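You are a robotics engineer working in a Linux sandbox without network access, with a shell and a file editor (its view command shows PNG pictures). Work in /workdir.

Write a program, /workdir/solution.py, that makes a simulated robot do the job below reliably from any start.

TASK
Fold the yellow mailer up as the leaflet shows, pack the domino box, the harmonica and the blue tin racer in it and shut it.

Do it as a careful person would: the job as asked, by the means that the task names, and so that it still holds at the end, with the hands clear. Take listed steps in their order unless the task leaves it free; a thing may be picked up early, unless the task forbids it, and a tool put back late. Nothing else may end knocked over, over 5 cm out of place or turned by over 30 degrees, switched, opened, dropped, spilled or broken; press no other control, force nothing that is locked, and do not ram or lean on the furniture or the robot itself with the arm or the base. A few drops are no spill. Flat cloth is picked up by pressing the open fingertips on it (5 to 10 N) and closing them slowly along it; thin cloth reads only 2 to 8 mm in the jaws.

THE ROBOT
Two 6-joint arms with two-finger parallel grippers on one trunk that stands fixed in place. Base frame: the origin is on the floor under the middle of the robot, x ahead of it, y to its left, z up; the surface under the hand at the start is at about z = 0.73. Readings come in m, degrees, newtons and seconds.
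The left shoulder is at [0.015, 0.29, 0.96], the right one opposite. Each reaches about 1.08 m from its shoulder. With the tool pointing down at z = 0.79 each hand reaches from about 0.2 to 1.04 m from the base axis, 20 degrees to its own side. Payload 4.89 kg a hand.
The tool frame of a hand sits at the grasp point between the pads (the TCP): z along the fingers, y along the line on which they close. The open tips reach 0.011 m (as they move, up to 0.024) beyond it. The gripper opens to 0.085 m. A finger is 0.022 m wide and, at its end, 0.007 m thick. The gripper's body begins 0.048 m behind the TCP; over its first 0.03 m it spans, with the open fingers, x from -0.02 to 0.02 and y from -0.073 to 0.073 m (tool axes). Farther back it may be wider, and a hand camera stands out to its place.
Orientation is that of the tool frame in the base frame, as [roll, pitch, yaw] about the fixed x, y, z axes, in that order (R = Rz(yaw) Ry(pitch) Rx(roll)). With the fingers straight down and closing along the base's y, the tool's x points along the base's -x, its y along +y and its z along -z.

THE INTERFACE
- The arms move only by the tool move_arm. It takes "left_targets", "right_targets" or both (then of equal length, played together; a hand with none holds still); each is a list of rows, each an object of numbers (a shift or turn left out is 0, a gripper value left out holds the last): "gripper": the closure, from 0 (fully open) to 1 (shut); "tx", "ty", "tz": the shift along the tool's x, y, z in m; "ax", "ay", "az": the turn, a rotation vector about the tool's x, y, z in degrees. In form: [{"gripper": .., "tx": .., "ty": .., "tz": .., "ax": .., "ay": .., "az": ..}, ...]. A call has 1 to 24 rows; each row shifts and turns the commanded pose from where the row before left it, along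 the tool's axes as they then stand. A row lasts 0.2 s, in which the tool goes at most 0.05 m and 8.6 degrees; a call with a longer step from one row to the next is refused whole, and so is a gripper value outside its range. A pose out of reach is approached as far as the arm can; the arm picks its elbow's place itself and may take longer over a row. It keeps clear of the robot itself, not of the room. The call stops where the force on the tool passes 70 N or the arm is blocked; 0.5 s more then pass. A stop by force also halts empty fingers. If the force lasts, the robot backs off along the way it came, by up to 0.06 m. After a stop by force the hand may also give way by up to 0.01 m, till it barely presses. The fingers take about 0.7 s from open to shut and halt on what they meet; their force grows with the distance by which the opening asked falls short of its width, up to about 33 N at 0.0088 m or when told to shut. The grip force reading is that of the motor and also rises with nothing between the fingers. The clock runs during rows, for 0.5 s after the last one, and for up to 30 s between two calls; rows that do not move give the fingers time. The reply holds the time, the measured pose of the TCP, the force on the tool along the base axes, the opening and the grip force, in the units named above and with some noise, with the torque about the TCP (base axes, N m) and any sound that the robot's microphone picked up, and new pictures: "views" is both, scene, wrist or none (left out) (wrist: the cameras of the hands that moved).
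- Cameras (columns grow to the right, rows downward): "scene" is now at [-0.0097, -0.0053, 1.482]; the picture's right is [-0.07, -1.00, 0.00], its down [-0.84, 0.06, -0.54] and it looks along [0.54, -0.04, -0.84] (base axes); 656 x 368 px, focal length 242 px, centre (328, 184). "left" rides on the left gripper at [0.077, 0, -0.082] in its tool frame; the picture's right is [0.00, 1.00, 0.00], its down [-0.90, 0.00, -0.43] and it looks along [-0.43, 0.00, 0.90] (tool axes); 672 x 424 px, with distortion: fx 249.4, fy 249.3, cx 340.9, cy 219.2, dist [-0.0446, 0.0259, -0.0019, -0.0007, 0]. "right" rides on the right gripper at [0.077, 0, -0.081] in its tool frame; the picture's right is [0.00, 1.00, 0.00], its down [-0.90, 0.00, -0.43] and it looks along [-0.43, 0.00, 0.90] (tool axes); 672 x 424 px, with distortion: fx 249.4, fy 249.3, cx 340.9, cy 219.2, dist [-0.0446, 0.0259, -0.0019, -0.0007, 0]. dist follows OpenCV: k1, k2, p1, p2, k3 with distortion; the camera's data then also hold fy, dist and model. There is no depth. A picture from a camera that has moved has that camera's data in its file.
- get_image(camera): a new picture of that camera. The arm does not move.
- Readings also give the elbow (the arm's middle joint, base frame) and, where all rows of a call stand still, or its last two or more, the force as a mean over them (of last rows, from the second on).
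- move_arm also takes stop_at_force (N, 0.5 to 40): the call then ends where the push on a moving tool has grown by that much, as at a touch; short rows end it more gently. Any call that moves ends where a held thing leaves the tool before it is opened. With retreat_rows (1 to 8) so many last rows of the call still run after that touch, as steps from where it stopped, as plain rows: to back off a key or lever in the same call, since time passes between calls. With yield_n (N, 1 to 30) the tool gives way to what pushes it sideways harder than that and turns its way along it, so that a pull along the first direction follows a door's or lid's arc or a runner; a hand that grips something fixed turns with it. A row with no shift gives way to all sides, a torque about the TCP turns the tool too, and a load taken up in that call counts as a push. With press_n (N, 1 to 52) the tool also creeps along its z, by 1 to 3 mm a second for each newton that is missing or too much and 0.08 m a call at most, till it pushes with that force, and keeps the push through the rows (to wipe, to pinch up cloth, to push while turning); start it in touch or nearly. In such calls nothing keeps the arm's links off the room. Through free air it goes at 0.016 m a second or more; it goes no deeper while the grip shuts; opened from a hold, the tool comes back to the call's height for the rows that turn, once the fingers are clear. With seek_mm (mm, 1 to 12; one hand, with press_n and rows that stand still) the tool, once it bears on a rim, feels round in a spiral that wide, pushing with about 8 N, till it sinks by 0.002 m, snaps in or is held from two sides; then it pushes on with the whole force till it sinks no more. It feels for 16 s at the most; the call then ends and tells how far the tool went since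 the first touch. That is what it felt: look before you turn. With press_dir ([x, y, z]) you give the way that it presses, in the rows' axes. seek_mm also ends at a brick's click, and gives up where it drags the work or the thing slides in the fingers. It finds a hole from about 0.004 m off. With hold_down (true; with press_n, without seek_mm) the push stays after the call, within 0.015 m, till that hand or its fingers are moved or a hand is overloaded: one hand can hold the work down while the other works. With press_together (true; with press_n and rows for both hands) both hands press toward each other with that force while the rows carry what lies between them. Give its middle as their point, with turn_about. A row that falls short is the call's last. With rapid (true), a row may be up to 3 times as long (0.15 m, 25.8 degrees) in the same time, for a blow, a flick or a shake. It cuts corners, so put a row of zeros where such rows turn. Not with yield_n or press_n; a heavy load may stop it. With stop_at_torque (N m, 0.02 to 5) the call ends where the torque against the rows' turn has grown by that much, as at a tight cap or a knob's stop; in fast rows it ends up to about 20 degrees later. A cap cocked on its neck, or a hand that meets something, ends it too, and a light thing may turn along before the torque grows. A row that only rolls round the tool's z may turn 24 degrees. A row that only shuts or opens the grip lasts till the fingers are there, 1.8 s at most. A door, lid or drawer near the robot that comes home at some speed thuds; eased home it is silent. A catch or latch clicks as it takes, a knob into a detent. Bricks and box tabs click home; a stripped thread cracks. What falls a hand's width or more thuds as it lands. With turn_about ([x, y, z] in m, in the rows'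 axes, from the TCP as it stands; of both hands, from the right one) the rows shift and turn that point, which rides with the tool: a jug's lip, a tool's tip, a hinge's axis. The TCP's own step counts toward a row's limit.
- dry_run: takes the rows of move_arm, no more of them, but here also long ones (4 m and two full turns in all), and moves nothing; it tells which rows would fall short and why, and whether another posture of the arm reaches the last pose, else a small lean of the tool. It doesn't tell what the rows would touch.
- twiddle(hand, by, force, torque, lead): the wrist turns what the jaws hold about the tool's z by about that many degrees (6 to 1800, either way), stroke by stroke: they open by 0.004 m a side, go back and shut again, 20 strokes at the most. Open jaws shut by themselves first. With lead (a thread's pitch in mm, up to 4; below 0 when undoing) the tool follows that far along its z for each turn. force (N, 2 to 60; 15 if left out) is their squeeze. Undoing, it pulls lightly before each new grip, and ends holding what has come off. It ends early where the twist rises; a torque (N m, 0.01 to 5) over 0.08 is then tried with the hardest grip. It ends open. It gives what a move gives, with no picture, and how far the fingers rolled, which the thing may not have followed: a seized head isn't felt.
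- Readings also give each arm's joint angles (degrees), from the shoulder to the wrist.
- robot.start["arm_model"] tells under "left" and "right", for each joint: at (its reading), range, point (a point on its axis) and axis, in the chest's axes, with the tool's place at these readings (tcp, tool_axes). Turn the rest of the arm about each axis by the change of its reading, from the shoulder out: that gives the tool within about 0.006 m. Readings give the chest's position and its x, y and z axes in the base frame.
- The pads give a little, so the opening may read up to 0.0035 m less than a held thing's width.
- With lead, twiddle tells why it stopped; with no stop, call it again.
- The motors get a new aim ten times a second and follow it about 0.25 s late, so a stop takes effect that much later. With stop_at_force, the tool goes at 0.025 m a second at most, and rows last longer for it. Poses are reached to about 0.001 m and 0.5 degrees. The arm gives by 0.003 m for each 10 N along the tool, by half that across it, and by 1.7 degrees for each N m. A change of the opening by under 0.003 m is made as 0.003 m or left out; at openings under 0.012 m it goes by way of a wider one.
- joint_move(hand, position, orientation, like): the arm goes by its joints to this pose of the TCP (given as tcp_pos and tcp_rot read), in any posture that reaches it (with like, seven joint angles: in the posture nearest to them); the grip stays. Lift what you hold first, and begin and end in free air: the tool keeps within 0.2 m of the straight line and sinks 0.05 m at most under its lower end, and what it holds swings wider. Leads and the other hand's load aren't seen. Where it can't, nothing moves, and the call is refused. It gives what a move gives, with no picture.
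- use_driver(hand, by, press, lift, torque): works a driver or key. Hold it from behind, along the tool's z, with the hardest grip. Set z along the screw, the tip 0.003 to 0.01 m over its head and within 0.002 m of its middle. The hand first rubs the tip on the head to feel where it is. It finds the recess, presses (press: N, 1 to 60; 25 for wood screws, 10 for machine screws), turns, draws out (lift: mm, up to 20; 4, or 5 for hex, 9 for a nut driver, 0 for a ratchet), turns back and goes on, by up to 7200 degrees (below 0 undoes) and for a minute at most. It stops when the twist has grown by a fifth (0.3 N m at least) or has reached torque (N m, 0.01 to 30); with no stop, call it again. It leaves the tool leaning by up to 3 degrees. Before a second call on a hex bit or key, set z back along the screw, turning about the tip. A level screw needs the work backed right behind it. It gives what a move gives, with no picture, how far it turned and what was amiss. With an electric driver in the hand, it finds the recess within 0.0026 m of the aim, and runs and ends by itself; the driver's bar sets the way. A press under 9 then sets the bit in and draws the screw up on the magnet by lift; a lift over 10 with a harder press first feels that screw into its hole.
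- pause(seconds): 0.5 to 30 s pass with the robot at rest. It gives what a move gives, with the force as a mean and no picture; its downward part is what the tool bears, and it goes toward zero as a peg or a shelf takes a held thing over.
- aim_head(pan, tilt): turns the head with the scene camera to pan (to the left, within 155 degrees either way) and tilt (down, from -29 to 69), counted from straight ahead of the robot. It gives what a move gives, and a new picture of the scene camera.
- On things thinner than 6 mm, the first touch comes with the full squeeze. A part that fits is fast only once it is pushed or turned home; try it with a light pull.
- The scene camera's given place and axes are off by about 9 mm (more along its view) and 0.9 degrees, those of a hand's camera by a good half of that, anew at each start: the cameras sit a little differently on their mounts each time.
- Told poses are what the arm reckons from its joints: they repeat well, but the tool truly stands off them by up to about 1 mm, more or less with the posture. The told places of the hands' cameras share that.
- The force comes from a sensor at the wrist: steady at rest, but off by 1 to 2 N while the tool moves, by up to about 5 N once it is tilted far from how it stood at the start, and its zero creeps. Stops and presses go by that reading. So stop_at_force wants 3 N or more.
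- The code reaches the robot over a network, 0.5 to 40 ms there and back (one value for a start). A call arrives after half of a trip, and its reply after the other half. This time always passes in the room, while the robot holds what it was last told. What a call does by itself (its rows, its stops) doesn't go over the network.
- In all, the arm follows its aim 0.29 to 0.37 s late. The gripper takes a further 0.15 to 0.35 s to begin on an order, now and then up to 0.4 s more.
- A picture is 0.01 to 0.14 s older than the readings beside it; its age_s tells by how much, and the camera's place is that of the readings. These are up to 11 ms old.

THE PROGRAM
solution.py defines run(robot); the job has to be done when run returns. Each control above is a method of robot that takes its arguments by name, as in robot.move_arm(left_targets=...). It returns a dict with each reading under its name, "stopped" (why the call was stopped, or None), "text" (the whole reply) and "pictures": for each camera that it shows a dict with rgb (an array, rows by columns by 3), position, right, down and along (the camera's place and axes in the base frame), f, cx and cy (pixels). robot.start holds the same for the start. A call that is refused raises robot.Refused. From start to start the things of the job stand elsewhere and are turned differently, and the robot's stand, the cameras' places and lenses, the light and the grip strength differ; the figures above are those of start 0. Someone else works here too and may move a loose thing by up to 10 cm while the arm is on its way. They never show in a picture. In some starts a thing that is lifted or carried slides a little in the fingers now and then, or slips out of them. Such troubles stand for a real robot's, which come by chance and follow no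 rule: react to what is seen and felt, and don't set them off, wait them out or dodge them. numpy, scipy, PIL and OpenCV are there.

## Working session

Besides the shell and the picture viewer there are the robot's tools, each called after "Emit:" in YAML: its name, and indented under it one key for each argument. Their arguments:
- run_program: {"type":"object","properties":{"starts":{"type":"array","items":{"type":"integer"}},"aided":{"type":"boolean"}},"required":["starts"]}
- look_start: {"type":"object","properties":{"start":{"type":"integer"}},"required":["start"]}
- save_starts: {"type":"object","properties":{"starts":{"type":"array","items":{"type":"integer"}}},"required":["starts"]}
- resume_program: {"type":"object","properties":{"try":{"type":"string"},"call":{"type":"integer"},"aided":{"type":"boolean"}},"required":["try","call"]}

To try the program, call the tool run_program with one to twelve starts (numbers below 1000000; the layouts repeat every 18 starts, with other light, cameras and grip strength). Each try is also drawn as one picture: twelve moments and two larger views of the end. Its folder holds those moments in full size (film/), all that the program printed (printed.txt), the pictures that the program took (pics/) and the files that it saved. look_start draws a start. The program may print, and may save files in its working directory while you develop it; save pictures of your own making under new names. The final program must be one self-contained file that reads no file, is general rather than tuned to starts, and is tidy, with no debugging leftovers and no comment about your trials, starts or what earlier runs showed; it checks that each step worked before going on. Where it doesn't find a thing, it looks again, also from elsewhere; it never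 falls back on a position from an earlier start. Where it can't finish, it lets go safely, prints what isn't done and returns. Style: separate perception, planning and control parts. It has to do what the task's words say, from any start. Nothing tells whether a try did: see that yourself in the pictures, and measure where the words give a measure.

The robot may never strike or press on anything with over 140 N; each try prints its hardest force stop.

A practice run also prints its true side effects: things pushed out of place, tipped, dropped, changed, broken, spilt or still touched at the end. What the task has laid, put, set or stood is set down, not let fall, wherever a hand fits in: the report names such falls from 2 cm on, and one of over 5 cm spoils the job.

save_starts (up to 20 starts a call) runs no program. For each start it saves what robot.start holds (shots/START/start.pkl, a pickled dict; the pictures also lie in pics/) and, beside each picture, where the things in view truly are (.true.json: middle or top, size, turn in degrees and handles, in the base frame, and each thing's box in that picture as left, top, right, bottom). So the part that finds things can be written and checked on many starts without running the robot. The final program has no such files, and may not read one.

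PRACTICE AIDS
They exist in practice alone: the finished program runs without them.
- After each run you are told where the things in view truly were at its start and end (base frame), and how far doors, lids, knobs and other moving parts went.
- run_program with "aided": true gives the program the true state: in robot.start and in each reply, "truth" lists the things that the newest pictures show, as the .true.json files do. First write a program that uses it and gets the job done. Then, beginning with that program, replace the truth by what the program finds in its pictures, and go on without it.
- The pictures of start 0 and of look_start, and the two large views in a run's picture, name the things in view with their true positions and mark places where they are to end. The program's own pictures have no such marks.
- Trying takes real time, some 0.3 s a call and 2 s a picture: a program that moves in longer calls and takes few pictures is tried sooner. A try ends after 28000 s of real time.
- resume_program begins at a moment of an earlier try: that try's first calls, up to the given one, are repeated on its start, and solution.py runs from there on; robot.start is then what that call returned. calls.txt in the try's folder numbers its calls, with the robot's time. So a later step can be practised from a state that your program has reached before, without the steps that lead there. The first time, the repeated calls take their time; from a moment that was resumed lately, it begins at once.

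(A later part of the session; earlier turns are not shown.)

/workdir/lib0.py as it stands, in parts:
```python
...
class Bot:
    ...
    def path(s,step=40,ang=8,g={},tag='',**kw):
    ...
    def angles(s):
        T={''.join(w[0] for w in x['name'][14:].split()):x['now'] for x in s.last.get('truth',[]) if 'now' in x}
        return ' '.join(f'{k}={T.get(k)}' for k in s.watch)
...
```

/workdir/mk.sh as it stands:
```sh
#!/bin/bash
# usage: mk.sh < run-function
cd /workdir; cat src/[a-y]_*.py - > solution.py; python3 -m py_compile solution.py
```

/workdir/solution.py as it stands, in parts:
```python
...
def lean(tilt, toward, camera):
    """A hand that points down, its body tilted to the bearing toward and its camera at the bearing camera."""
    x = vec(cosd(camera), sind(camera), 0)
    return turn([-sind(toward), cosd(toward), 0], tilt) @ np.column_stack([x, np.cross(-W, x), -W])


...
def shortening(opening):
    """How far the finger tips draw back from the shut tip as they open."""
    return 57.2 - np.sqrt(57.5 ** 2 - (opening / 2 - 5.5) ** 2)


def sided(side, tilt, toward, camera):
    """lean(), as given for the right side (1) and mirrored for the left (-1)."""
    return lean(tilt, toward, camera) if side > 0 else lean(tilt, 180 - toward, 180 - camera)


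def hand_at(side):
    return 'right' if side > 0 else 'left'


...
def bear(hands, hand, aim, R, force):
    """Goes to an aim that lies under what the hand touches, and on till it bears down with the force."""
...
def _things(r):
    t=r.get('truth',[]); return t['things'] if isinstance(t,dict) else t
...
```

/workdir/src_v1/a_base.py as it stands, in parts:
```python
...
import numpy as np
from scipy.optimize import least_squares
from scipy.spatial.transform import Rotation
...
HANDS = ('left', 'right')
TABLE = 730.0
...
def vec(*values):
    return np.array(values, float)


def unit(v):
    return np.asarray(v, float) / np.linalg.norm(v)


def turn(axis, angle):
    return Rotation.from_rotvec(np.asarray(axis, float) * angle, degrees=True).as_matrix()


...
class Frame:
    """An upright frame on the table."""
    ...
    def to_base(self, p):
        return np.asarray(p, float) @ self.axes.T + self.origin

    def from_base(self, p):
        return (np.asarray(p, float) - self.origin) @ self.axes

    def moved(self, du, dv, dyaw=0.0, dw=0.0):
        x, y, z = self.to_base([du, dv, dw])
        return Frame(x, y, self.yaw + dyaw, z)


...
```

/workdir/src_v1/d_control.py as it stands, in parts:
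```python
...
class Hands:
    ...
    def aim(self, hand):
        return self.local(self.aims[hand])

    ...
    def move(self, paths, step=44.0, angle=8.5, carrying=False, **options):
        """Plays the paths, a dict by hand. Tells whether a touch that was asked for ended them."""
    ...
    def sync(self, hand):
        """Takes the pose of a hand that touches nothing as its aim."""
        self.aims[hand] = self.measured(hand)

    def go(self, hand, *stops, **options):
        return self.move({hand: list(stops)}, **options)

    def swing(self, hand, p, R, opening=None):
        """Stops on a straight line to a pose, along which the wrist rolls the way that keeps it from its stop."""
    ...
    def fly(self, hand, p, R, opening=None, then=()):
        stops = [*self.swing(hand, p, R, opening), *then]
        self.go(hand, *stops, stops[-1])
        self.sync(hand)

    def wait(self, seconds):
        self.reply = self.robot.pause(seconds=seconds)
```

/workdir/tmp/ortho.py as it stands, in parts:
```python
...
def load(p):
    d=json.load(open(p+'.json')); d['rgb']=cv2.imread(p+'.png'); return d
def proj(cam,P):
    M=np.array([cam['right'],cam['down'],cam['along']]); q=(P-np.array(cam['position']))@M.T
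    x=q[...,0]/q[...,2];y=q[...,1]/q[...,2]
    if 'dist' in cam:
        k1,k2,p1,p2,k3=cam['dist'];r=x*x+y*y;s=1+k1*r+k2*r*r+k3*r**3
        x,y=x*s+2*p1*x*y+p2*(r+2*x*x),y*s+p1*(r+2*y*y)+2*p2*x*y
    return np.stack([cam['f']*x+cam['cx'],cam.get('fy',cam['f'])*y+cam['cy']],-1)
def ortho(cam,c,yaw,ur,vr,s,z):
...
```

View /workdir/tmp/a.png

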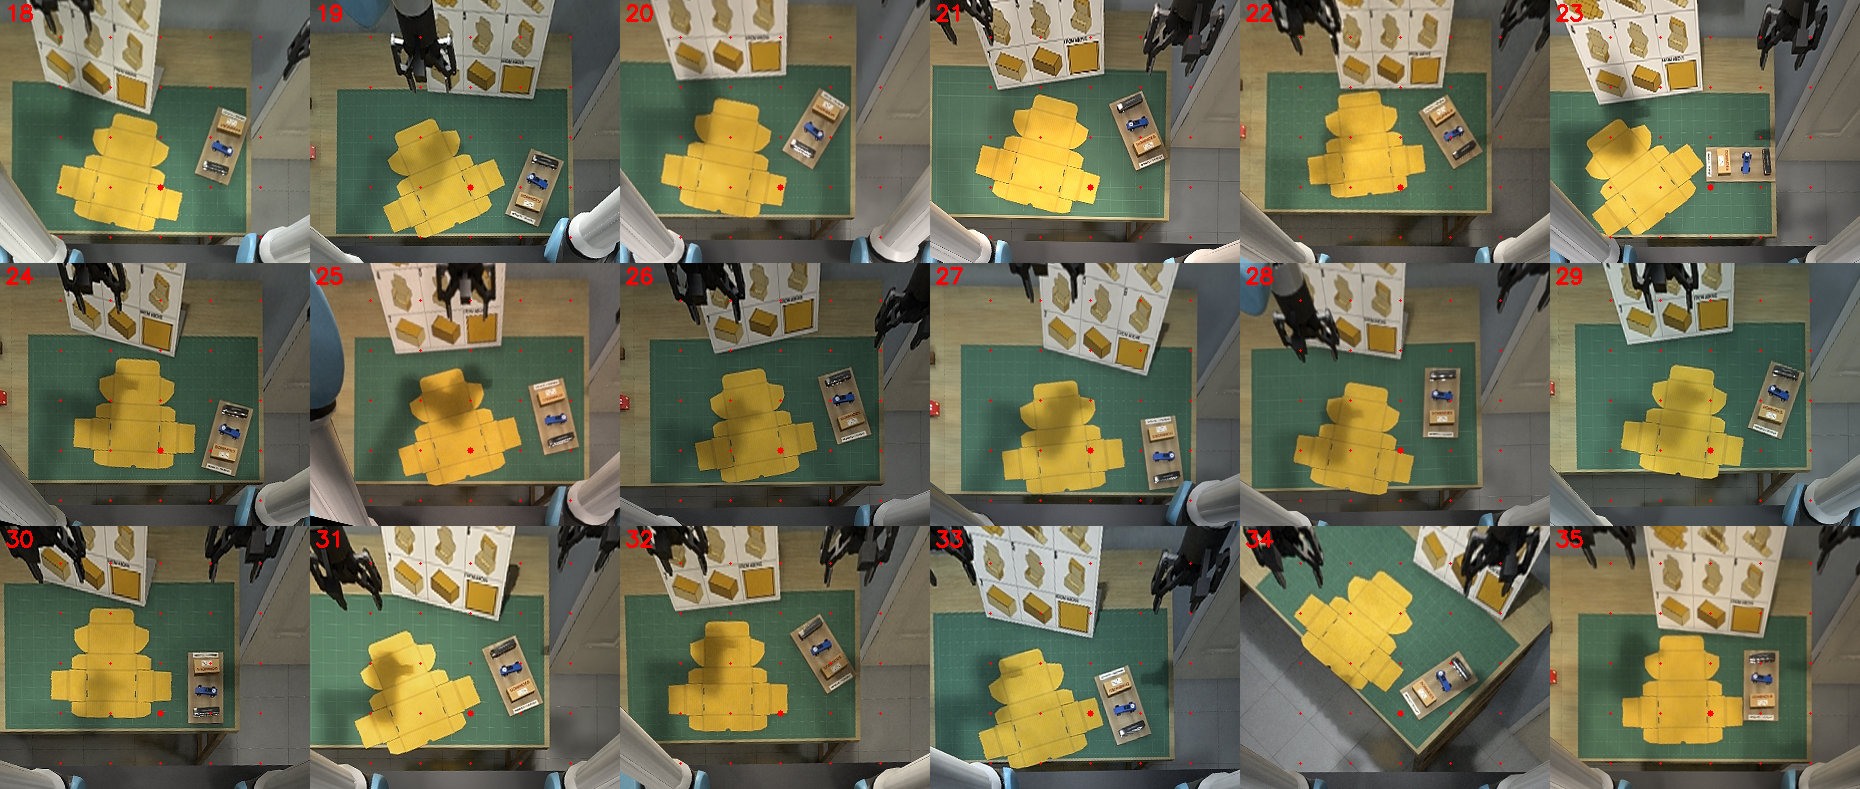

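```bash
cd /workdir; cat > tmp/col.py <<'E'
import json,pickle,numpy as np,cv2,sys
sys.path.insert(0,'tmp')
from ortho import *
np.set_printoptions(precision=2,suppress=True,linewidth=200)
def samp(cam,c,yaw,ur,vr,z):
    a=np.radians(yaw);u=np.array([np.cos(a),np.sin(a),0]);v=np.array([-np.sin(a),np.cos(a),0])
    U,V=np.meshgrid(np.arange(*ur,3),np.arange(*vr,3)); P=np.array([c[0],c[1],z])+U[...,None]*u/1000+V[...,None]*v/1000
    px=proj(cam,P).astype(np.float32); ok=(px[...,0]>0)&(px[...,1]>0)&(px[...,0]<650)&(px[...,1]<cam['rgb'].shape[0]-2)
    im=cv2.remap(cam['rgb'],px[...,0],px[...,1],cv2.INTER_LINEAR)[ok][:,::-1].astype(float); return im
for i in range(0,36,2):
    T={}
    for c in ['scene','left','right']:
        for x in json.load(open(f'shots/{i}/pics/000_{c}.true.json'))['things']: T[x['name']]=x
    m=T['yellow mailer']; s=pickle.load(open(f'shots/{i}/start.pkl','rb'))
    out=[]
    for c in ['scene','left']:
        cam=load(f'shots/{i}/pics/000_{c}')
        for nm,r in (('card',((-70,70),(0,230))),('mat',((-260,-190),(100,200)))):
            im=samp(cam,m['centre'],m['yaw'],*r,.733)
            if len(im)<10: continue
            y=(im[:,0]-im[:,2])/(im.sum(1)+20)
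            out.append(f"{c[0]}{nm} {np.median(im,0).astype(int)} y{np.percentile(y,[20,50,95])}")
    print(i,*out)
for i in range(36):
    s=pickle.load(open(f'shots/{i}/start.pkl','rb')); print(i,np.array(s['left_tcp_pos']),s['left_tcp_rot'],np.array(s['right_tcp_pos']),s['right_tcp_rot'],s['head pan, tilt'],s['chest position']) if i%3==1 else 0
E
python3 tmp/col.py
```

```text
0 scard [161 130  44] y[0.32 0.33 0.36] smat [58 83 68] y[-0.05 -0.05 -0.04] lcard [193 159  55] y[0.31 0.33 0.35] lmat [ 73 106  87] y[-0.05 -0.05 -0.04]
2 scard [196 159  55] y[0.32 0.33 0.34] smat [53 77 63] y[-0.05 -0.05 -0.04] lcard [167 145  52] y[0.29 0.3  0.31] lmat [46 73 63] y[-0.09 -0.08 -0.07]
4 scard [191 152  48] y[0.34 0.35 0.36] smat [62 87 68] y[-0.03 -0.02 -0.01] lcard [181 134  40] y[0.36 0.37 0.39] lmat [58 76 58] y[-0.    0.    0.01]
6 scard [201 166  59] y[0.31 0.32 0.34] smat [ 76 110  94] y[-0.06 -0.06 -0.05] lcard [196 159  54] y[0.32 0.33 0.35] lmat [ 71 102  85] y[-0.05 -0.05 -0.04]
8 scard [228 193  70] y[0.3  0.31 0.33] smat [64 95 78] y[-0.06 -0.06 -0.05] lcard [231 196  72] y[0.29 0.31 0.33] lmat [68 99 83] y[-0.06 -0.06 -0.05]
10 scard [204 158  48] y[0.35 0.36 0.38] smat [42 59 44] y[-0.02 -0.01 -0.01] lcard [211 164  51] y[0.35 0.36 0.37] lmat [43 59 45] y[-0.02 -0.01 -0.01]
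12 scard [255 220  83] y[0.27 0.3  0.34] smat [104 137 113] y[-0.03 -0.02 -0.02] lcard [253 202  71] y[0.31 0.33 0.36] lmat [ 90 121  94] y[-0.01 -0.01 -0.01]
14 scard [241 182  59] y[0.35 0.36 0.38] smat [55 72 56] y[-0.01 -0.    0.  ] lcard [243 195  69] y[0.32 0.33 0.35] lmat [60 83 70] y[-0.04 -0.04 -0.03]
16 scard [187 147  48] y[0.34 0.35 0.36] smat [ 73 101  81] y[-0.03 -0.03 -0.02] lcard [190 156  54] y[0.32 0.33 0.34] lmat [ 75 109  90] y[-0.05 -0.05  0.02]
18 scard [223 183  61] y[0.32 0.33 0.34] smat [61 89 70] y[-0.04 -0.04 -0.03] lcard [197 162  53] y[0.32 0.33 0.35] lmat [58 85 67] y[-0.04 -0.04 -0.03]
20 scard [218 172  58] y[0.33 0.34 0.36] smat [62 85 67] y[-0.03 -0.03  0.01] lcard [194 160  54] y[0.32 0.33 0.34] lmat [53 79 64] y[-0.05 -0.05 -0.05]
22 scard [226 176  56] y[0.34 0.35 0.37] smat [ 84 114  87] y[-0.01 -0.01 -0.  ] lcard [246 177  54] y[0.37 0.38 0.4 ] lmat [ 92 113  83] y[0.03 0.03 0.03]
24 scard [179 143  45] y[0.34 0.35 0.36] smat [50 72 56] y[-0.04 -0.03 -0.02] lcard [153 127  41] y[0.32 0.33 0.35] lmat [42 64 52] y[-0.06 -0.05 -0.04]
26 scard [157 127  41] y[0.33 0.34 0.35] smat [51 75 61] y[-0.05 -0.05 -0.04] lcard [249 207  72] y[0.31 0.32 0.33] lmat [ 84 122 102] y[-0.06 -0.05 -0.05]
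28 scard [190 152  50] y[0.33 0.34 0.35] smat [66 95 77] y[-0.04 -0.04 -0.03] lcard [202 161  53] y[0.33 0.34 0.36] lmat [ 74 104  83] y[-0.04 -0.03 -0.03]
30 scard [197 156  50] y[0.34 0.35 0.36] smat [ 74 104  82] y[-0.03 -0.03 -0.02] lcard [219 172  56] y[0.34 0.35 0.36] lmat [ 82 113  89] y[-0.02 -0.02 -0.02]
32 scard [199 155  46] y[0.35 0.36 0.38] smat [51 71 54] y[-0.02 -0.01 -0.  ] lcard [198 156  47] y[0.35 0.36 0.38] lmat [57 79 61] y[-0.02 -0.02 -0.01]
34 scard [238 200  74] y[0.3  0.31 0.33] smat [ 86 121 101] y[-0.05 -0.04  0.05] lcard [255 225  83] y[0.28 0.29 0.32] lmat [100 137 112] y[-0.04 -0.03 -0.03]
1 [0.61 0.16 1.02] [-180.0, 0.0, -180.0] [ 0.67 -0.39  1.03] [180.0, 0.1, -180.0] [-14.3, 61.9] [-0.0001, -0.0001, 0.96]
4 [0.58 0.26 1.06] [180.0, 0.0, 180.0] [ 0.56 -0.25  1.02] [180.0, 0.0, 180.0] [-2.2, 51.3] [0.0001, -0.0, 0.9601]
7 [0.64 0.07 1.01] [-180.0, 0.0, -180.0] [ 0.64 -0.47  0.99] [-179.9, 0.2, 180.0] [-13.7, 57.6] [-0.0, 0.0001, 0.96]
10 [0.67 0.31 0.98] [-180.0, 0.0, 180.0] [ 0.57 -0.21  1.01] [180.0, 0.0, 179.9] [24.1, 61.3] [0.0002, 0.0001, 0.96]
13 [0.64 0.25 1.01] [-180.0, 0.0, 180.0] [ 0.66 -0.25  1.01] [180.0, 0.0, 180.0] [-1.8, 56.5] [-0.0, 0.0001, 0.96]
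16 [0.69 0.4  0.99] [180.0, 0.0, -180.0] [ 0.69 -0.28  0.99] [180.0, 0.0, 180.0] [1.6, 51.8] [0.0001, 0.0001, 0.96]
19 [0.55 0.09 0.97] [-180.0, 0.0, 180.0] [ 0.61 -0.51  0.99] [180.0, 0.0, -180.0] [-12.8, 61.0] [0.0001, 0.0001, 0.96]
22 [0.61 0.22 1.03] [-180.0, 0.0, 180.0] [ 0.62 -0.29  1.04] [180.0, 0.0, 180.0] [7.1, 54.4] [-0.0001, 0.0001, 0.96]
25 [0.65 0.   0.97] [180.0, 0.0, 180.0] [ 0.62 -0.45  0.98] [-180.0, 0.0, -180.0] [-13.3, 57.2] [-0.0, 0.0002, 0.9602]
28 [0.57 0.24 0.97] [180.0, 0.0, 180.0] [ 0.57 -0.27  1.06] [180.0, 0.0, -180.0] [1.8, 54.9] [0.0, -0.0001, 0.96]
31 [0.56 0.28 0.96] [-180.0, 0.0, -180.0] [ 0.63 -0.28  1.  ] [-180.0, 0.0, 180.0] [-3.4, 57.5] [0.0, -0.0, 0.96]
34 [0.59 0.25 1.02] [180.0, 0.0, -180.0] [ 0.57 -0.21  1.01] [180.0, 0.0, 180.0] [-3.6, 53.6] [-0.0002, -0.0001, 0.96]
```

```bash
cd /workdir; cat > src/b_model.py <<'E'


# ---------------------------------------------------------------- the mailer

MAT, CARD = -0.3, 2.5
HINGE = vec(0, 61.5, 66)
LID, RIM = 119.7, 67.3


def mirrored(half):
    return [*half, *[(-u, v) for u, v in half[::-1]]]


def cut_panels():
    """Each panel of the blank by name: its parent, the way from its crease to its edge, the crease's place, its outline."""
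    panels = {
        'floor': (None, V, 0, mirrored([(103.2, -61.5), (103.2, 61.5)])),
        'front': ('floor', -V, 61.5, mirrored([(101, -61.5), (101, -126.3), (11, -126.3), (8, -118.5), (3, -115.7)])),
        'back': ('floor', V, 61.5, mirrored([(101, 61.5), (101, 126.3)])),
        'lid': ('back', V, 126.3, mirrored([(92, 126.3), (92, 246)])),
        'flap': ('lid', V, 246, mirrored([(88, 246), (88, 282), (86.3, 290.4), (81.6, 297.6), (74.4, 302.3), (66, 304)]))}
    for side in (-1, 1):
        def add(name, parent, crease, outline):
            panels[name] = (parent, U * side, crease, [(u * side, v) for u, v in outline])

        for end, wall in ((-1, 'front'), (1, 'back')):
            outline = [(100, 64.5), (158.5, 64.5), (158.5, 111.5), (135, 124), (100, 124)]
            add(('ear', side, end), wall, 100, [(u, v * end) for u, v in outline])
        add(('outer', side), 'floor', 103.2, [(103.2, -63), (168.2, -63), (168.2, 63), (103.2, 63)])
        add(('top', side), ('outer', side), 168.2, [(168.2, -58.5), (175.3, -58.5), (175.3, 58.5), (168.2, 58.5)])
        add(('inner', side), ('top', side), 175.3, [(175.3, -58.5), (239.3, -56), (239.3, 56), (175.3, 58.5)])
        add(('wing', side), 'lid', 92, [(92, 130), (115, 138), (135, 155), (148, 180), (148, 220), (92, 244)])
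    return panels


PANELS = cut_panels()


def placements(angles):
    """The rotation and shift that take each panel from the flat blank to where the creases' angles put it."""
    placed = {None: (np.eye(3), W * (MAT + CARD / 2))}
    for name, (parent, out, crease, _) in PANELS.items():
        (R, shift), fold = placed[parent], turn(np.cross(out, W), angles.get(name, 0))
        placed[name] = R @ fold, shift + R @ (out - fold @ out) * crease
    return placed
E
python3 - <<'E'
import sys; sys.path.insert(0,'/workdir/tmp')
from ortho import *
import os
print(os.listdir('/workdir/runs/002_start0/pics'))
d='/workdir/runs/002_start0/pics/'
cv2.imwrite('/workdir/tmp/b.png',ortho(load(d+'006_left'),(.379,.152),-102,(-180,180),(100,320),3.5,.733))
E
```

```text
['014_left.png', '025_left.png', '002_left.png', '000_scene.png', '000_left.json', '028_left.png', '000_left.png', '028_left.json', '006_left.json', '021_left.json', '000_scene.json', '004_left.json', '004_left.png', '011_left.png', '018_left.png', '006_left.png', '000_right.png', '011_left.json', '025_left.json', '009_left.json', '002_left.json', '018_left.json', '014_left.json', '009_left.png', '021_left.png', '000_right.json']
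```

View /workdir/tmp/b.png

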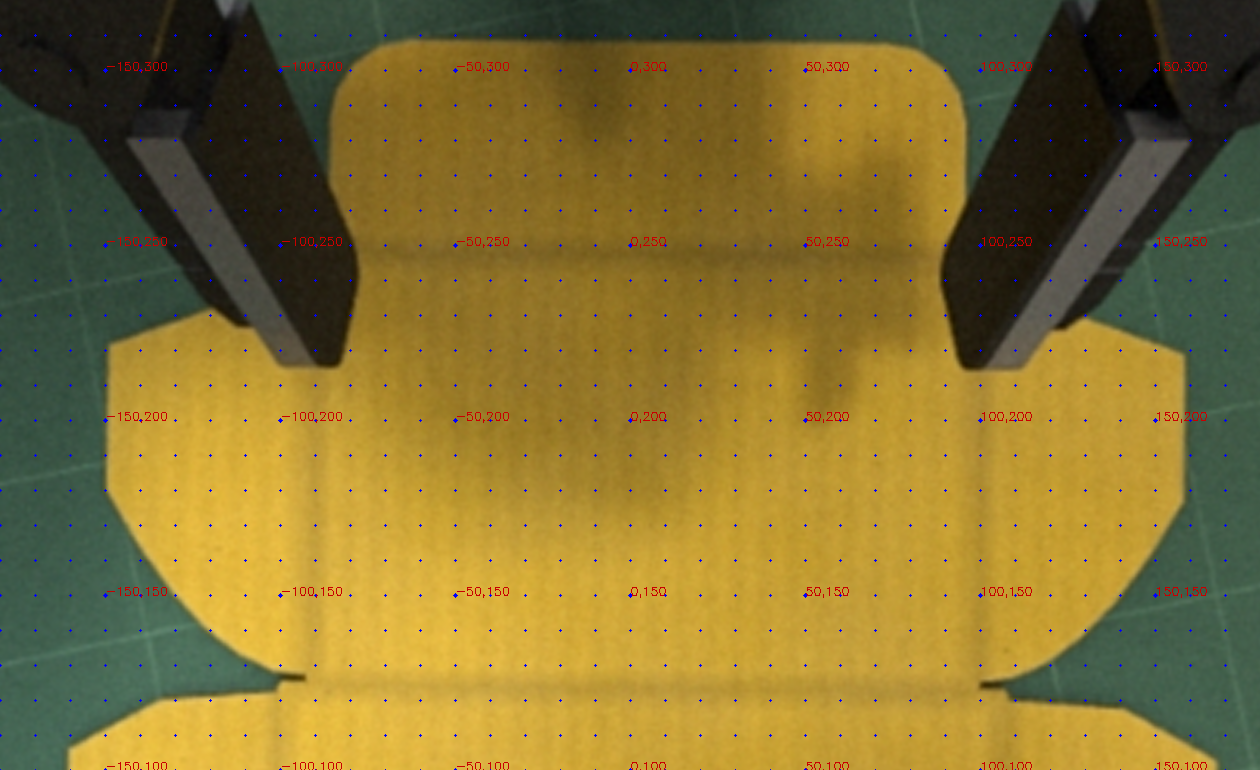

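```bash
cd /workdir; python3 - <<'E'
p='src/b_model.py'; s=open(p).read()
s=s.replace("[(92, 130), (115, 138), (135, 155), (148, 180), (148, 220), (92, 244)]","[(92, 128), (102, 130), (120, 141), (134, 156), (148, 178), (148, 218), (92, 240)]")
s=s.replace("(158.5, 111.5), (135, 124), (100, 124)]","(158.5, 107), (135, 120.5), (100, 123)]")
s+='''

def spread(outline):
    """Points along a panel's outline with the outward normals there, and points all over the panel."""
    corners, points, normals = np.array(outline, np.float32), [], []
    winding = np.sign(cv2.contourArea(corners, True))
    for a, b in zip(corners, np.roll(corners, -1, 0)):
        count = max(1, int(np.linalg.norm(b - a) / 5))
        points += [(*(a + (b - a) * (k + 0.5) / count), 0) for k in range(count)]
        normals += [np.cross(unit([*(b - a), 0]), W) * winding] * count
    grid = [(u, v, 0) for u in range(-240, 241, 20) for v in range(-110, 301, 20)
            if cv2.pointPolygonTest(corners, (u, v), True) > 5]
    return np.array(points), np.array(normals), np.array(grid, float).reshape(-1, 3)


SPREADS = {name: spread(panel[3]) for name, panel in PANELS.items()}


class Shape:
    """The mailer with its creases at given angles, in its own frame."""

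    def __init__(self, angles):
        self.angles, edge, outward, faces, inside, self.slabs = angles, [], [], [], [], []
        for name, (R, shift) in list(placements(angles).items())[1:]:
            points, normals, grid = SPREADS[name]
            edge.append(points @ R.T + shift)
            outward.append(normals @ R.T)
            faces.append(np.tile(R[:, 2], (len(points), 1)))
            inside.append(grid @ R.T + shift)
            self.slabs.append(np.array(PANELS[name][3]) @ R[:, :2].T + shift)
        self.edge, self.outward, self.faces, self.inside = map(np.vstack, (edge, outward, faces, inside))
'''
open(p,'w').write(s)
E
cat > src/c_see.py <<'E'


# ---------------------------------------------------------------- perception

def sample(image, pixels):
    """An image's values at pixels, and 0 outside it."""
    flat = np.nan_to_num(pixels, nan=-9).reshape(-1, 2)
    return map_coordinates(image, flat.T[::-1], order=1).reshape(pixels.shape[:-1])


class View:
    """A picture with the camera that took it. The mount is the camera's error: a shift and a turn in its own axes."""

    def __init__(self, camera, picture, mount):
        self.camera, self.mount, self.rgb = camera, mount, picture['rgb'].astype(np.float32)
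        self.position = 1000 * np.array(picture['position'])
        self.axes = np.array([picture[axis] for axis in ('right', 'down', 'along')])
        self.focal, self.centre = vec(picture['f'], picture.get('fy', picture['f'])), vec(picture['cx'], picture['cy'])
        self.distortion = picture.get('dist', np.zeros(5))
        red, green, blue = cv2.GaussianBlur(self.rgb, (0, 0), 0.7).transpose(2, 0, 1)
        self.warmth = red - blue
        self.yellow = np.clip((self.warmth / (red + green + blue + 20) - 0.2) / 0.07, 0, 1) * (green > 0.55 * red)
        self.green = ((green - red) / (red + green + blue + 20) > 0.045) & (green > blue)

    def project(self, points, mount=None):
        """The pixels that show points of the base frame."""
        mount = self.mount if mount is None else mount
        x, y, z = np.moveaxis(((points - self.position) @ self.axes.T - mount[:3]) @ turn(mount[3:], 1), -1, 0)
        z = np.maximum(z, 0.35 * np.hypot(x, y) + 1e-6)
        x, y = x / z, y / z
        (k1, k2, p1, p2, k3), r = self.distortion, x * x + y * y
        radial = 1 + r * (k1 + r * (k2 + r * k3))
        bent = x * radial + 2 * p1 * x * y + p2 * (r + 2 * x * x), y * radial + p1 * (r + 2 * y * y) + 2 * p2 * x * y
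        return np.stack(bent, -1) * self.focal + self.centre

    def shows(self, pixels, margin=4):
        return ((pixels >= margin) & (pixels < vec(*self.yellow.shape[::-1]) - margin)).all(-1)

    def cover(self, frame, shape):
        """The pixels that the mailer covers."""
        mask = np.zeros(self.yellow.shape, np.uint8)
        for slab in shape.slabs:
            cv2.fillPoly(mask, [np.int32(self.project(frame.to_base(slab)) * 16)], 1, shift=4)
        return mask

    def silhouette(self, frame, shape):
        """The edge points that stand against the background: their numbers, their faces, pixels and normals."""
        eye = frame.from_base(self.position) - shape.edge
        across = np.cross(eye, np.cross(shape.faces, shape.outward))
        across /= np.linalg.norm(across, axis=1, keepdims=True)
        across *= np.sign((across * shape.outward).sum(1, keepdims=True))
        face = np.sign((across * shape.faces).sum(1, keepdims=True)) * CARD / 2
        points = shape.edge + face * shape.faces
        pixels = self.project(frame.to_base(points))
        along = self.project(frame.to_base(points + np.cross(shape.faces, shape.outward))) - pixels
        normals = along[:, ::-1] * (1, -1) / (np.linalg.norm(along, axis=1, keepdims=True) + 1e-9)
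        normals *= np.sign(((self.project(frame.to_base(points + across)) - pixels) * normals).sum(1, keepdims=True))
        mask = self.cover(frame, shape).astype(np.float32)
        free = sample(mask, pixels[:, None] + normals[:, None] * vec(2, 4, 6)[:, None]).max(1) < 0.1
        numbers = np.flatnonzero(free & self.shows(pixels, 8))
        return numbers, face[numbers], pixels[numbers], normals[numbers]

    def edges(self, pixels, normals, reach):
        """How far along their normals yellow card ends, nearest to pixels; nan where it does not."""
        steps = np.arange(-reach - 4, reach + 4.1, 0.5)
        line = pixels[:, None] + normals[:, None] * steps[:, None]
        yellow, warmth = sample(self.yellow, line), sample(self.warmth, line)
        ends = (yellow[:, 2:-14] + yellow[:, 4:-12] > 1.4) & (yellow[:, 12:-4] + yellow[:, 14:-2] < 0.6)
        ends &= (yellow[:, 7:-9] >= 0.5) & (yellow[:, 8:-8] < 0.5) & self.shows(line[:, 8:-8])
        at = np.where(ends, np.abs(steps[8:-8]), 99).argmin(1)[:, None] + np.arange(2, 14)
        fall = np.maximum(-np.diff(np.take_along_axis(warmth, at, 1)), 0) ** 2 + 1e-6
        return np.where(ends.any(1), (fall * (steps[at][:, 1:] - 0.25)).sum(1) / fall.sum(1), np.nan)


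def search(views, frame, shape, radius, swing):
    """The frame within a radius and a swing of the given one in which the shape best covers what is yellow."""
    shifts = np.arange(-radius, radius + 1, radius / 11)
    grid = np.stack(np.meshgrid(shifts, shifts, 0), -1).reshape(-1, 1, 3)
    yaws = np.arange(-swing, swing + 0.1, min(swing / 4, 7.5))
    scores = np.zeros((len(yaws), len(grid)))
    for view in views:
        numbers = view.silhouette(frame, shape)[0][::3]
        ring = shape.edge[numbers] + 14 * shape.outward[numbers]
        points = np.vstack([shape.inside[::2], ring])
        weights = np.r_[np.ones(len(points) - len(ring)), -np.ones(len(ring))]
        for score, yaw in zip(scores, yaws):
            pixels = view.project(frame.to_base(points @ turn(W, yaw).T + grid))
            score += sample(view.yellow, pixels) @ weights
    best_yaw, best = np.unravel_index(scores.argmax(), scores.shape)
    return frame.moved(*grid[best, 0, :2], yaws[best_yaw])


def fit(views, frame, angles, creases=(), cameras=(), reaches=(12, 6, 3, 3)):
    """Fits the mailer's frame, the angles of some creases and the mounts of some cameras to the edges in the views.

    Returns the frame, the angles and the share of the silhouette that lies on an edge. The mounts change in place.
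    """
    mounts = {view.camera: view.mount for view in views}
    spreads = np.r_[30, 30, 10, [8] * len(creases), np.ravel([MOUNT_ERRORS[camera] for camera in cameras])]

    def unpack(x):
        found = {**angles, **{name: angles.get(name, 0) + change for name, change in zip(creases, x[3:])}}
        return frame.moved(*x[:3]), found, {**mounts, **dict(zip(cameras, x[3 + len(creases):].reshape(-1, 6)))}

    def errors(x):
        place, found, mount = unpack(x)
        form = Shape(found) if creases else shape
        misses = [((view.project(place.to_base(form.edge[numbers] + face * form.faces[numbers]), mount[view.camera])
                    - pixels) * normals).sum(1) for view, numbers, face, pixels, normals in matches]
        return np.concatenate([*misses, x / spreads])

    x = np.r_[np.zeros(3 + len(creases)), np.ravel([mounts[camera] for camera in cameras])]
    for reach in reaches:
        place, found, _ = unpack(x)
        shape, matches, expected = Shape(found), [], 0
        for view in views:
            numbers, face, pixels, normals = view.silhouette(place, shape)
            offsets = view.edges(pixels, normals, reach)
            seen = np.isfinite(offsets)
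            matches.append((view, numbers[seen], face[seen], (pixels + normals * offsets[:, None])[seen], normals[seen]))
            expected += len(numbers)
        result = least_squares(errors, x, loss='cauchy', f_scale=reach / 4, x_scale=spreads, max_nfev=15)
        x = result.x
        for camera in cameras:
            mounts[camera][:] = unpack(x)[2][camera]
    return *unpack(x)[:2], (np.abs(result.fun[:-len(x)]) < 1.5).sum() / max(expected, 1)


MOUNT_ERRORS = {'scene': (9, 9, 14, 1, 1, 1), 'left': (5, 5, 8, 0.6, 0.6, 0.6), 'right': (5, 5, 8, 0.6, 0.6, 0.6)}


def table_map(view, image, level=0.0):
    """An image of a view as seen from above, with a pixel for each 4 mm of the table, and those pixels' places."""
    places = np.stack(np.meshgrid(np.arange(100, 1200, 4.0), np.arange(-800, 800, 4.0), TABLE + level, indexing='ij'), -1)[:, :, 0]
    pixels = view.project(places).astype(np.float32)
    return cv2.remap(image.astype(np.float32), pixels, None, cv2.INTER_LINEAR), places


def find_blank(view):
    """The frame of the flat blank, or None."""
    yellow, places = table_map(view, view.yellow)
    count, labels, stats, _ = cv2.connectedComponentsWithStats(cv2.erode(np.uint8(yellow > 0.5), np.ones((3, 3))))
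    if count < 2:
        return None
    x, y, _ = places[labels == 1 + stats[1:, cv2.CC_STAT_AREA].argmax()].mean(0)
    flat = Shape({})
    frame = search([view], search([view], Frame(x, y, -90), flat, 110, 180), flat, 22, 8)
    frame, _, share = fit([view], frame, {}, reaches=(5, 3))
    return frame if share > 0.3 else None
E
sed -i 's/^from scipy.optimize/from scipy.ndimage import map_coordinates\nfrom scipy.optimize/' src/a_base.py
sed -i '/^MAT, CARD = /d' src/e_steps.py; sed -i '/^RIM = /d; /^HINGE = /d' src/f_close.py
./mk.sh </dev/null
cat > tmp/t1.py <<'E'
import sys,pickle,json,time; sys.path.insert(0,'/workdir')
from solution import *
for i in range(0,36):
    s=pickle.load(open(f'shots/{i}/start.pkl','rb'))
    m=[x for x in json.load(open(f'shots/{i}/pics/000_scene.true.json'))['things'] if x['name']=='yellow mailer']
    if not m: m=[x for x in json.load(open(f'shots/{i}/pics/000_left.true.json'))['things'] if x['name']=='yellow mailer']
    m=m[0]; t=time.time()
    v=View('scene',s['pictures']['scene'],np.zeros(6)); f=find_blank(v)
    if f is None: print(i,None); continue
    a=f.origin[:2]-1000*np.array(m['centre'][:2]),f.yaw-m['yaw']; sh=fit([v],f,{},reaches=(3,))[2]
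    vs=[v]+[View(c,s['pictures'][c],np.zeros(6)) for c in HANDS]
    f,_,sh2=fit(vs,f,{},cameras=('scene','left','right'))
    print(i,*a,'%.2f'%sh,'|',f.origin[:2]-1000*np.array(m['centre'][:2]),'%.1f %.2f'%(f.yaw-m['yaw'],sh2),'%.1fs'%(time.time()-t))
E
python3 tmp/t1.py
```

```text
0 [17.7 15.9] -0.3118107295091761 0.99 | [ 2.7 -0.7] -0.3 0.99 1.1s
1 [  9.4 -19.1] 0.2412287076304125 0.99 | [-1.2  0.2] 0.4 0.90 1.1s
2 [-4.5  2.5] -0.9720478219154671 0.60 | [-3.3 -2.8] -0.3 0.99 1.0s
3 [  1.9 -10.4] -0.21839577073507144 0.97 | [-3.1  0.4] -0.2 0.99 1.0s
4 [-10.5  26.5] -0.7392244107231107 0.97 | [ 1.9 -0.5] -0.6 0.99 1.0s
5 [19.8  0.4] 0.4822200455790693 0.53 | [-0.5  3.3] 0.1 0.99 1.1s
6 [-14.5   3.2] 0.3146136603512133 0.62 | [-5.   0.9] 0.2 0.97 1.1s
7 [7.2 7.7] 0.6612364113319842 0.91 | [-2.5 -0.6] 0.1 0.99 1.0s
8 [10.6 -3.5] -2.408310249572125 0.98 | [ 4.5 -2.3] -0.4 0.99 1.0s
9 [ 4.4 14.6] -0.5021420540150956 0.98 | [2.1 1.5] -0.4 0.99 1.1s
10 [14.2  6.8] 0.35625706027545334 0.92 | [3.  2.6] 0.2 0.99 1.1s
11 [31.8  1.4] 1.0100469754430321 0.75 | [ 1.8 -0.6] 0.5 0.98 1.1s
12 [ 4.9 -5.6] 0.3110436001774275 0.73 | [4.5 0.7] 0.2 0.91 1.0s
13 [ 1.1 -6.8] -0.5553518505373916 0.99 | [-0.6 -1.6] -0.7 0.98 1.0s
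14 [12.4 17.4] 0.9369440054850173 0.99 | [2.4 0.2] 0.3 0.98 1.0s
15 [ 0.4 -0.5] -0.9496375087196611 0.99 | [-0.4  1.8] -0.0 0.99 1.0s
16 [ 7.5 14.8] -0.8726942828091637 0.98 | [-2.4  3.8] 0.3 0.94 0.9s
17 [ 14.1 -13.1] 0.7269643391790623 0.99 | [-2.  -3.6] 0.5 0.99 1.0s
18 [-1.4  9.4] -0.7756018693830242 0.86 | [2.6 0. ] -0.4 0.99 0.9s
19 [-11.1  13.1] 0.4263928956287515 0.98 | [-4.6 -3.9] 0.5 0.98 1.0s
20 [17.1 23.3] -0.47586711922551217 0.67 | [1.9 3.2] -0.5 0.99 1.1s
21 [12.8  9.1] -0.6697132110500377 0.80 | [3.6 1.9] 0.1 0.99 1.0s
22 [-21.7  -6.1] -1.019349746540044 0.53 | [-6.   0.5] -0.2 0.98 1.1s
23 [-18.1   3.6] -0.11293159118239515 0.97 | [-5.9  2.2] -0.1 0.98 1.0s
24 [5.1 4.9] 0.13136410926530573 0.99 | [ 2.7 -1.8] 0.3 0.98 1.0s
25 [-0.2 -2.5] 0.3028528535308652 1.00 | [ 2.  -2.1] 0.0 0.99 1.0s
26 [-4.2  3.5] 0.1905127373374853 0.99 | [-0.8  5.8] -0.0 0.98 1.0s
27 [ 7.3 -3.4] -0.7346817363101792 0.98 | [ 0.3 -2.4] -0.4 0.98 1.0s
28 [-25.1 -10.7] 1.3120837909894192 0.85 | [ 3.  -0.3] 0.5 0.98 1.1s
29 [ 1.7 15.6] 0.7839967180973986 0.96 | [-2.3  3.1] 0.5 0.97 1.0s
30 [13.7  3.6] 0.5144826255965 0.99 | [1.6 1.2] 0.1 0.99 1.0s
31 [-2.4 23.9] -0.3272210538414413 0.51 | [-2.2  3.4] 0.1 0.78 1.1s
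32 [18.5 -2.7] 1.4900979394850822 0.99 | [ 1.7 -0.2] 0.1 0.99 1.0s
33 [-6.2 -4. ] 0.6291365894464747 0.86 | [ 8.7 -3. ] -0.2 0.96 1.0s
34 [-6.7 -7.6] 0.537256885158655 0.97 | [-3.8  1.5] 0.6 0.87 1.0s
35 [-9.4 10.5] -0.45335838195723 0.99 | [3.2 1.5] -0.3 0.99 1.0s
```

```bash
cd /workdir; cat >> src/c_see.py <<'E'


class Eyes:
    """Takes pictures, and keeps what is known of how the cameras sit."""

    def __init__(self, robot):
        self.robot, self.mounts = robot, {camera: np.zeros(6) for camera in MOUNT_ERRORS}

    def look(self, *cameras):
        return [View(camera, self.robot.get_image(camera=camera)['pictures'][camera], self.mounts[camera])
                for camera in cameras or self.mounts]
E
python3 - <<'E'
p='src/d_control.py'; s=open(p).read()
s=s.replace('''    def wait(self, seconds)''','''    def fly_both(self, poses):
        paths = {hand: self.swing(hand, *pose) for hand, pose in poses.items()}
        count = max(map(len, paths.values())) + 1
        self.move({hand: path + path[-1:] * (count - len(path)) for hand, path in paths.items()})
        for hand in poses:
            self.sync(hand)

    def wait(self, seconds)''')
open(p,'w').write(s)
E
./mk.sh <<'E'
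@guard
def run(h):
    import pickle
    eyes=Eyes(h.robot); h.quiet=True
    def err():
        T={}
        for c in ('scene',):
            for x in _things(h.reply): T[x['name']]=x
        m=T.get('yellow mailer') or M[0]; M[:]=[m]
        return h.frame.from_base(1000*np.array(m['centre']))[:2],'%.1f'%(m['yaw']-h.frame.yaw)
    M=[None]
    v=View('scene',h.robot.start['pictures']['scene'],eyes.mounts['scene']); h.frame=find_blank(v); print('scene',*err())
    views=[v]
    for u,vv,w,cam in ((170,60,170,-90),(150,130,190,45)):
        h.fly_both({hand_at(s):(vec(u*s,vv,w),sided(s,0,0,cam),85) for s in (-1,1)})
        views+=eyes.look('left','right')
        if len(views)==3: h.frame=search(views[1:],h.frame,Shape({}),44,6)
        h.frame,_,share=fit(views,h.frame,{},cameras=tuple(eyes.mounts)); print('fit',*err(),share,*eyes.mounts.values())
    pickle.dump((views,h.frame),open('views.pkl','wb'))
    h.quiet=False
    R=lean(0,0,-90); z=MAT+CARD-shortening(85)
    h.fly('right',vec(260,40,170),R)
    h.fly('left',vec(0,70,z+30),R,85)
    h.go('left',(vec(0,70,z-3),R),step=5,stop_at_force=4)
    bear(h,'left',vec(0,70,z-7),R,25); p=h.aim('left')[0]
    h.go('left',(p+[-30,0,0],R),step=6); print(*err())
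    h.go('left',(p+[-30,0,0],turn(W,15)@R),step=6,angle=3); print(*err())
    h.go('left',(p+[0,20,0],R),step=6,angle=3); print(*err())
    h.go('left',(p+[0,20,50],R)); print(*err())
E
sed -i 's/^    def __init__(self, camera, picture, mount):/    def __init__(self, camera, picture, mount):/' solution.py
```

```text
(no output)
```

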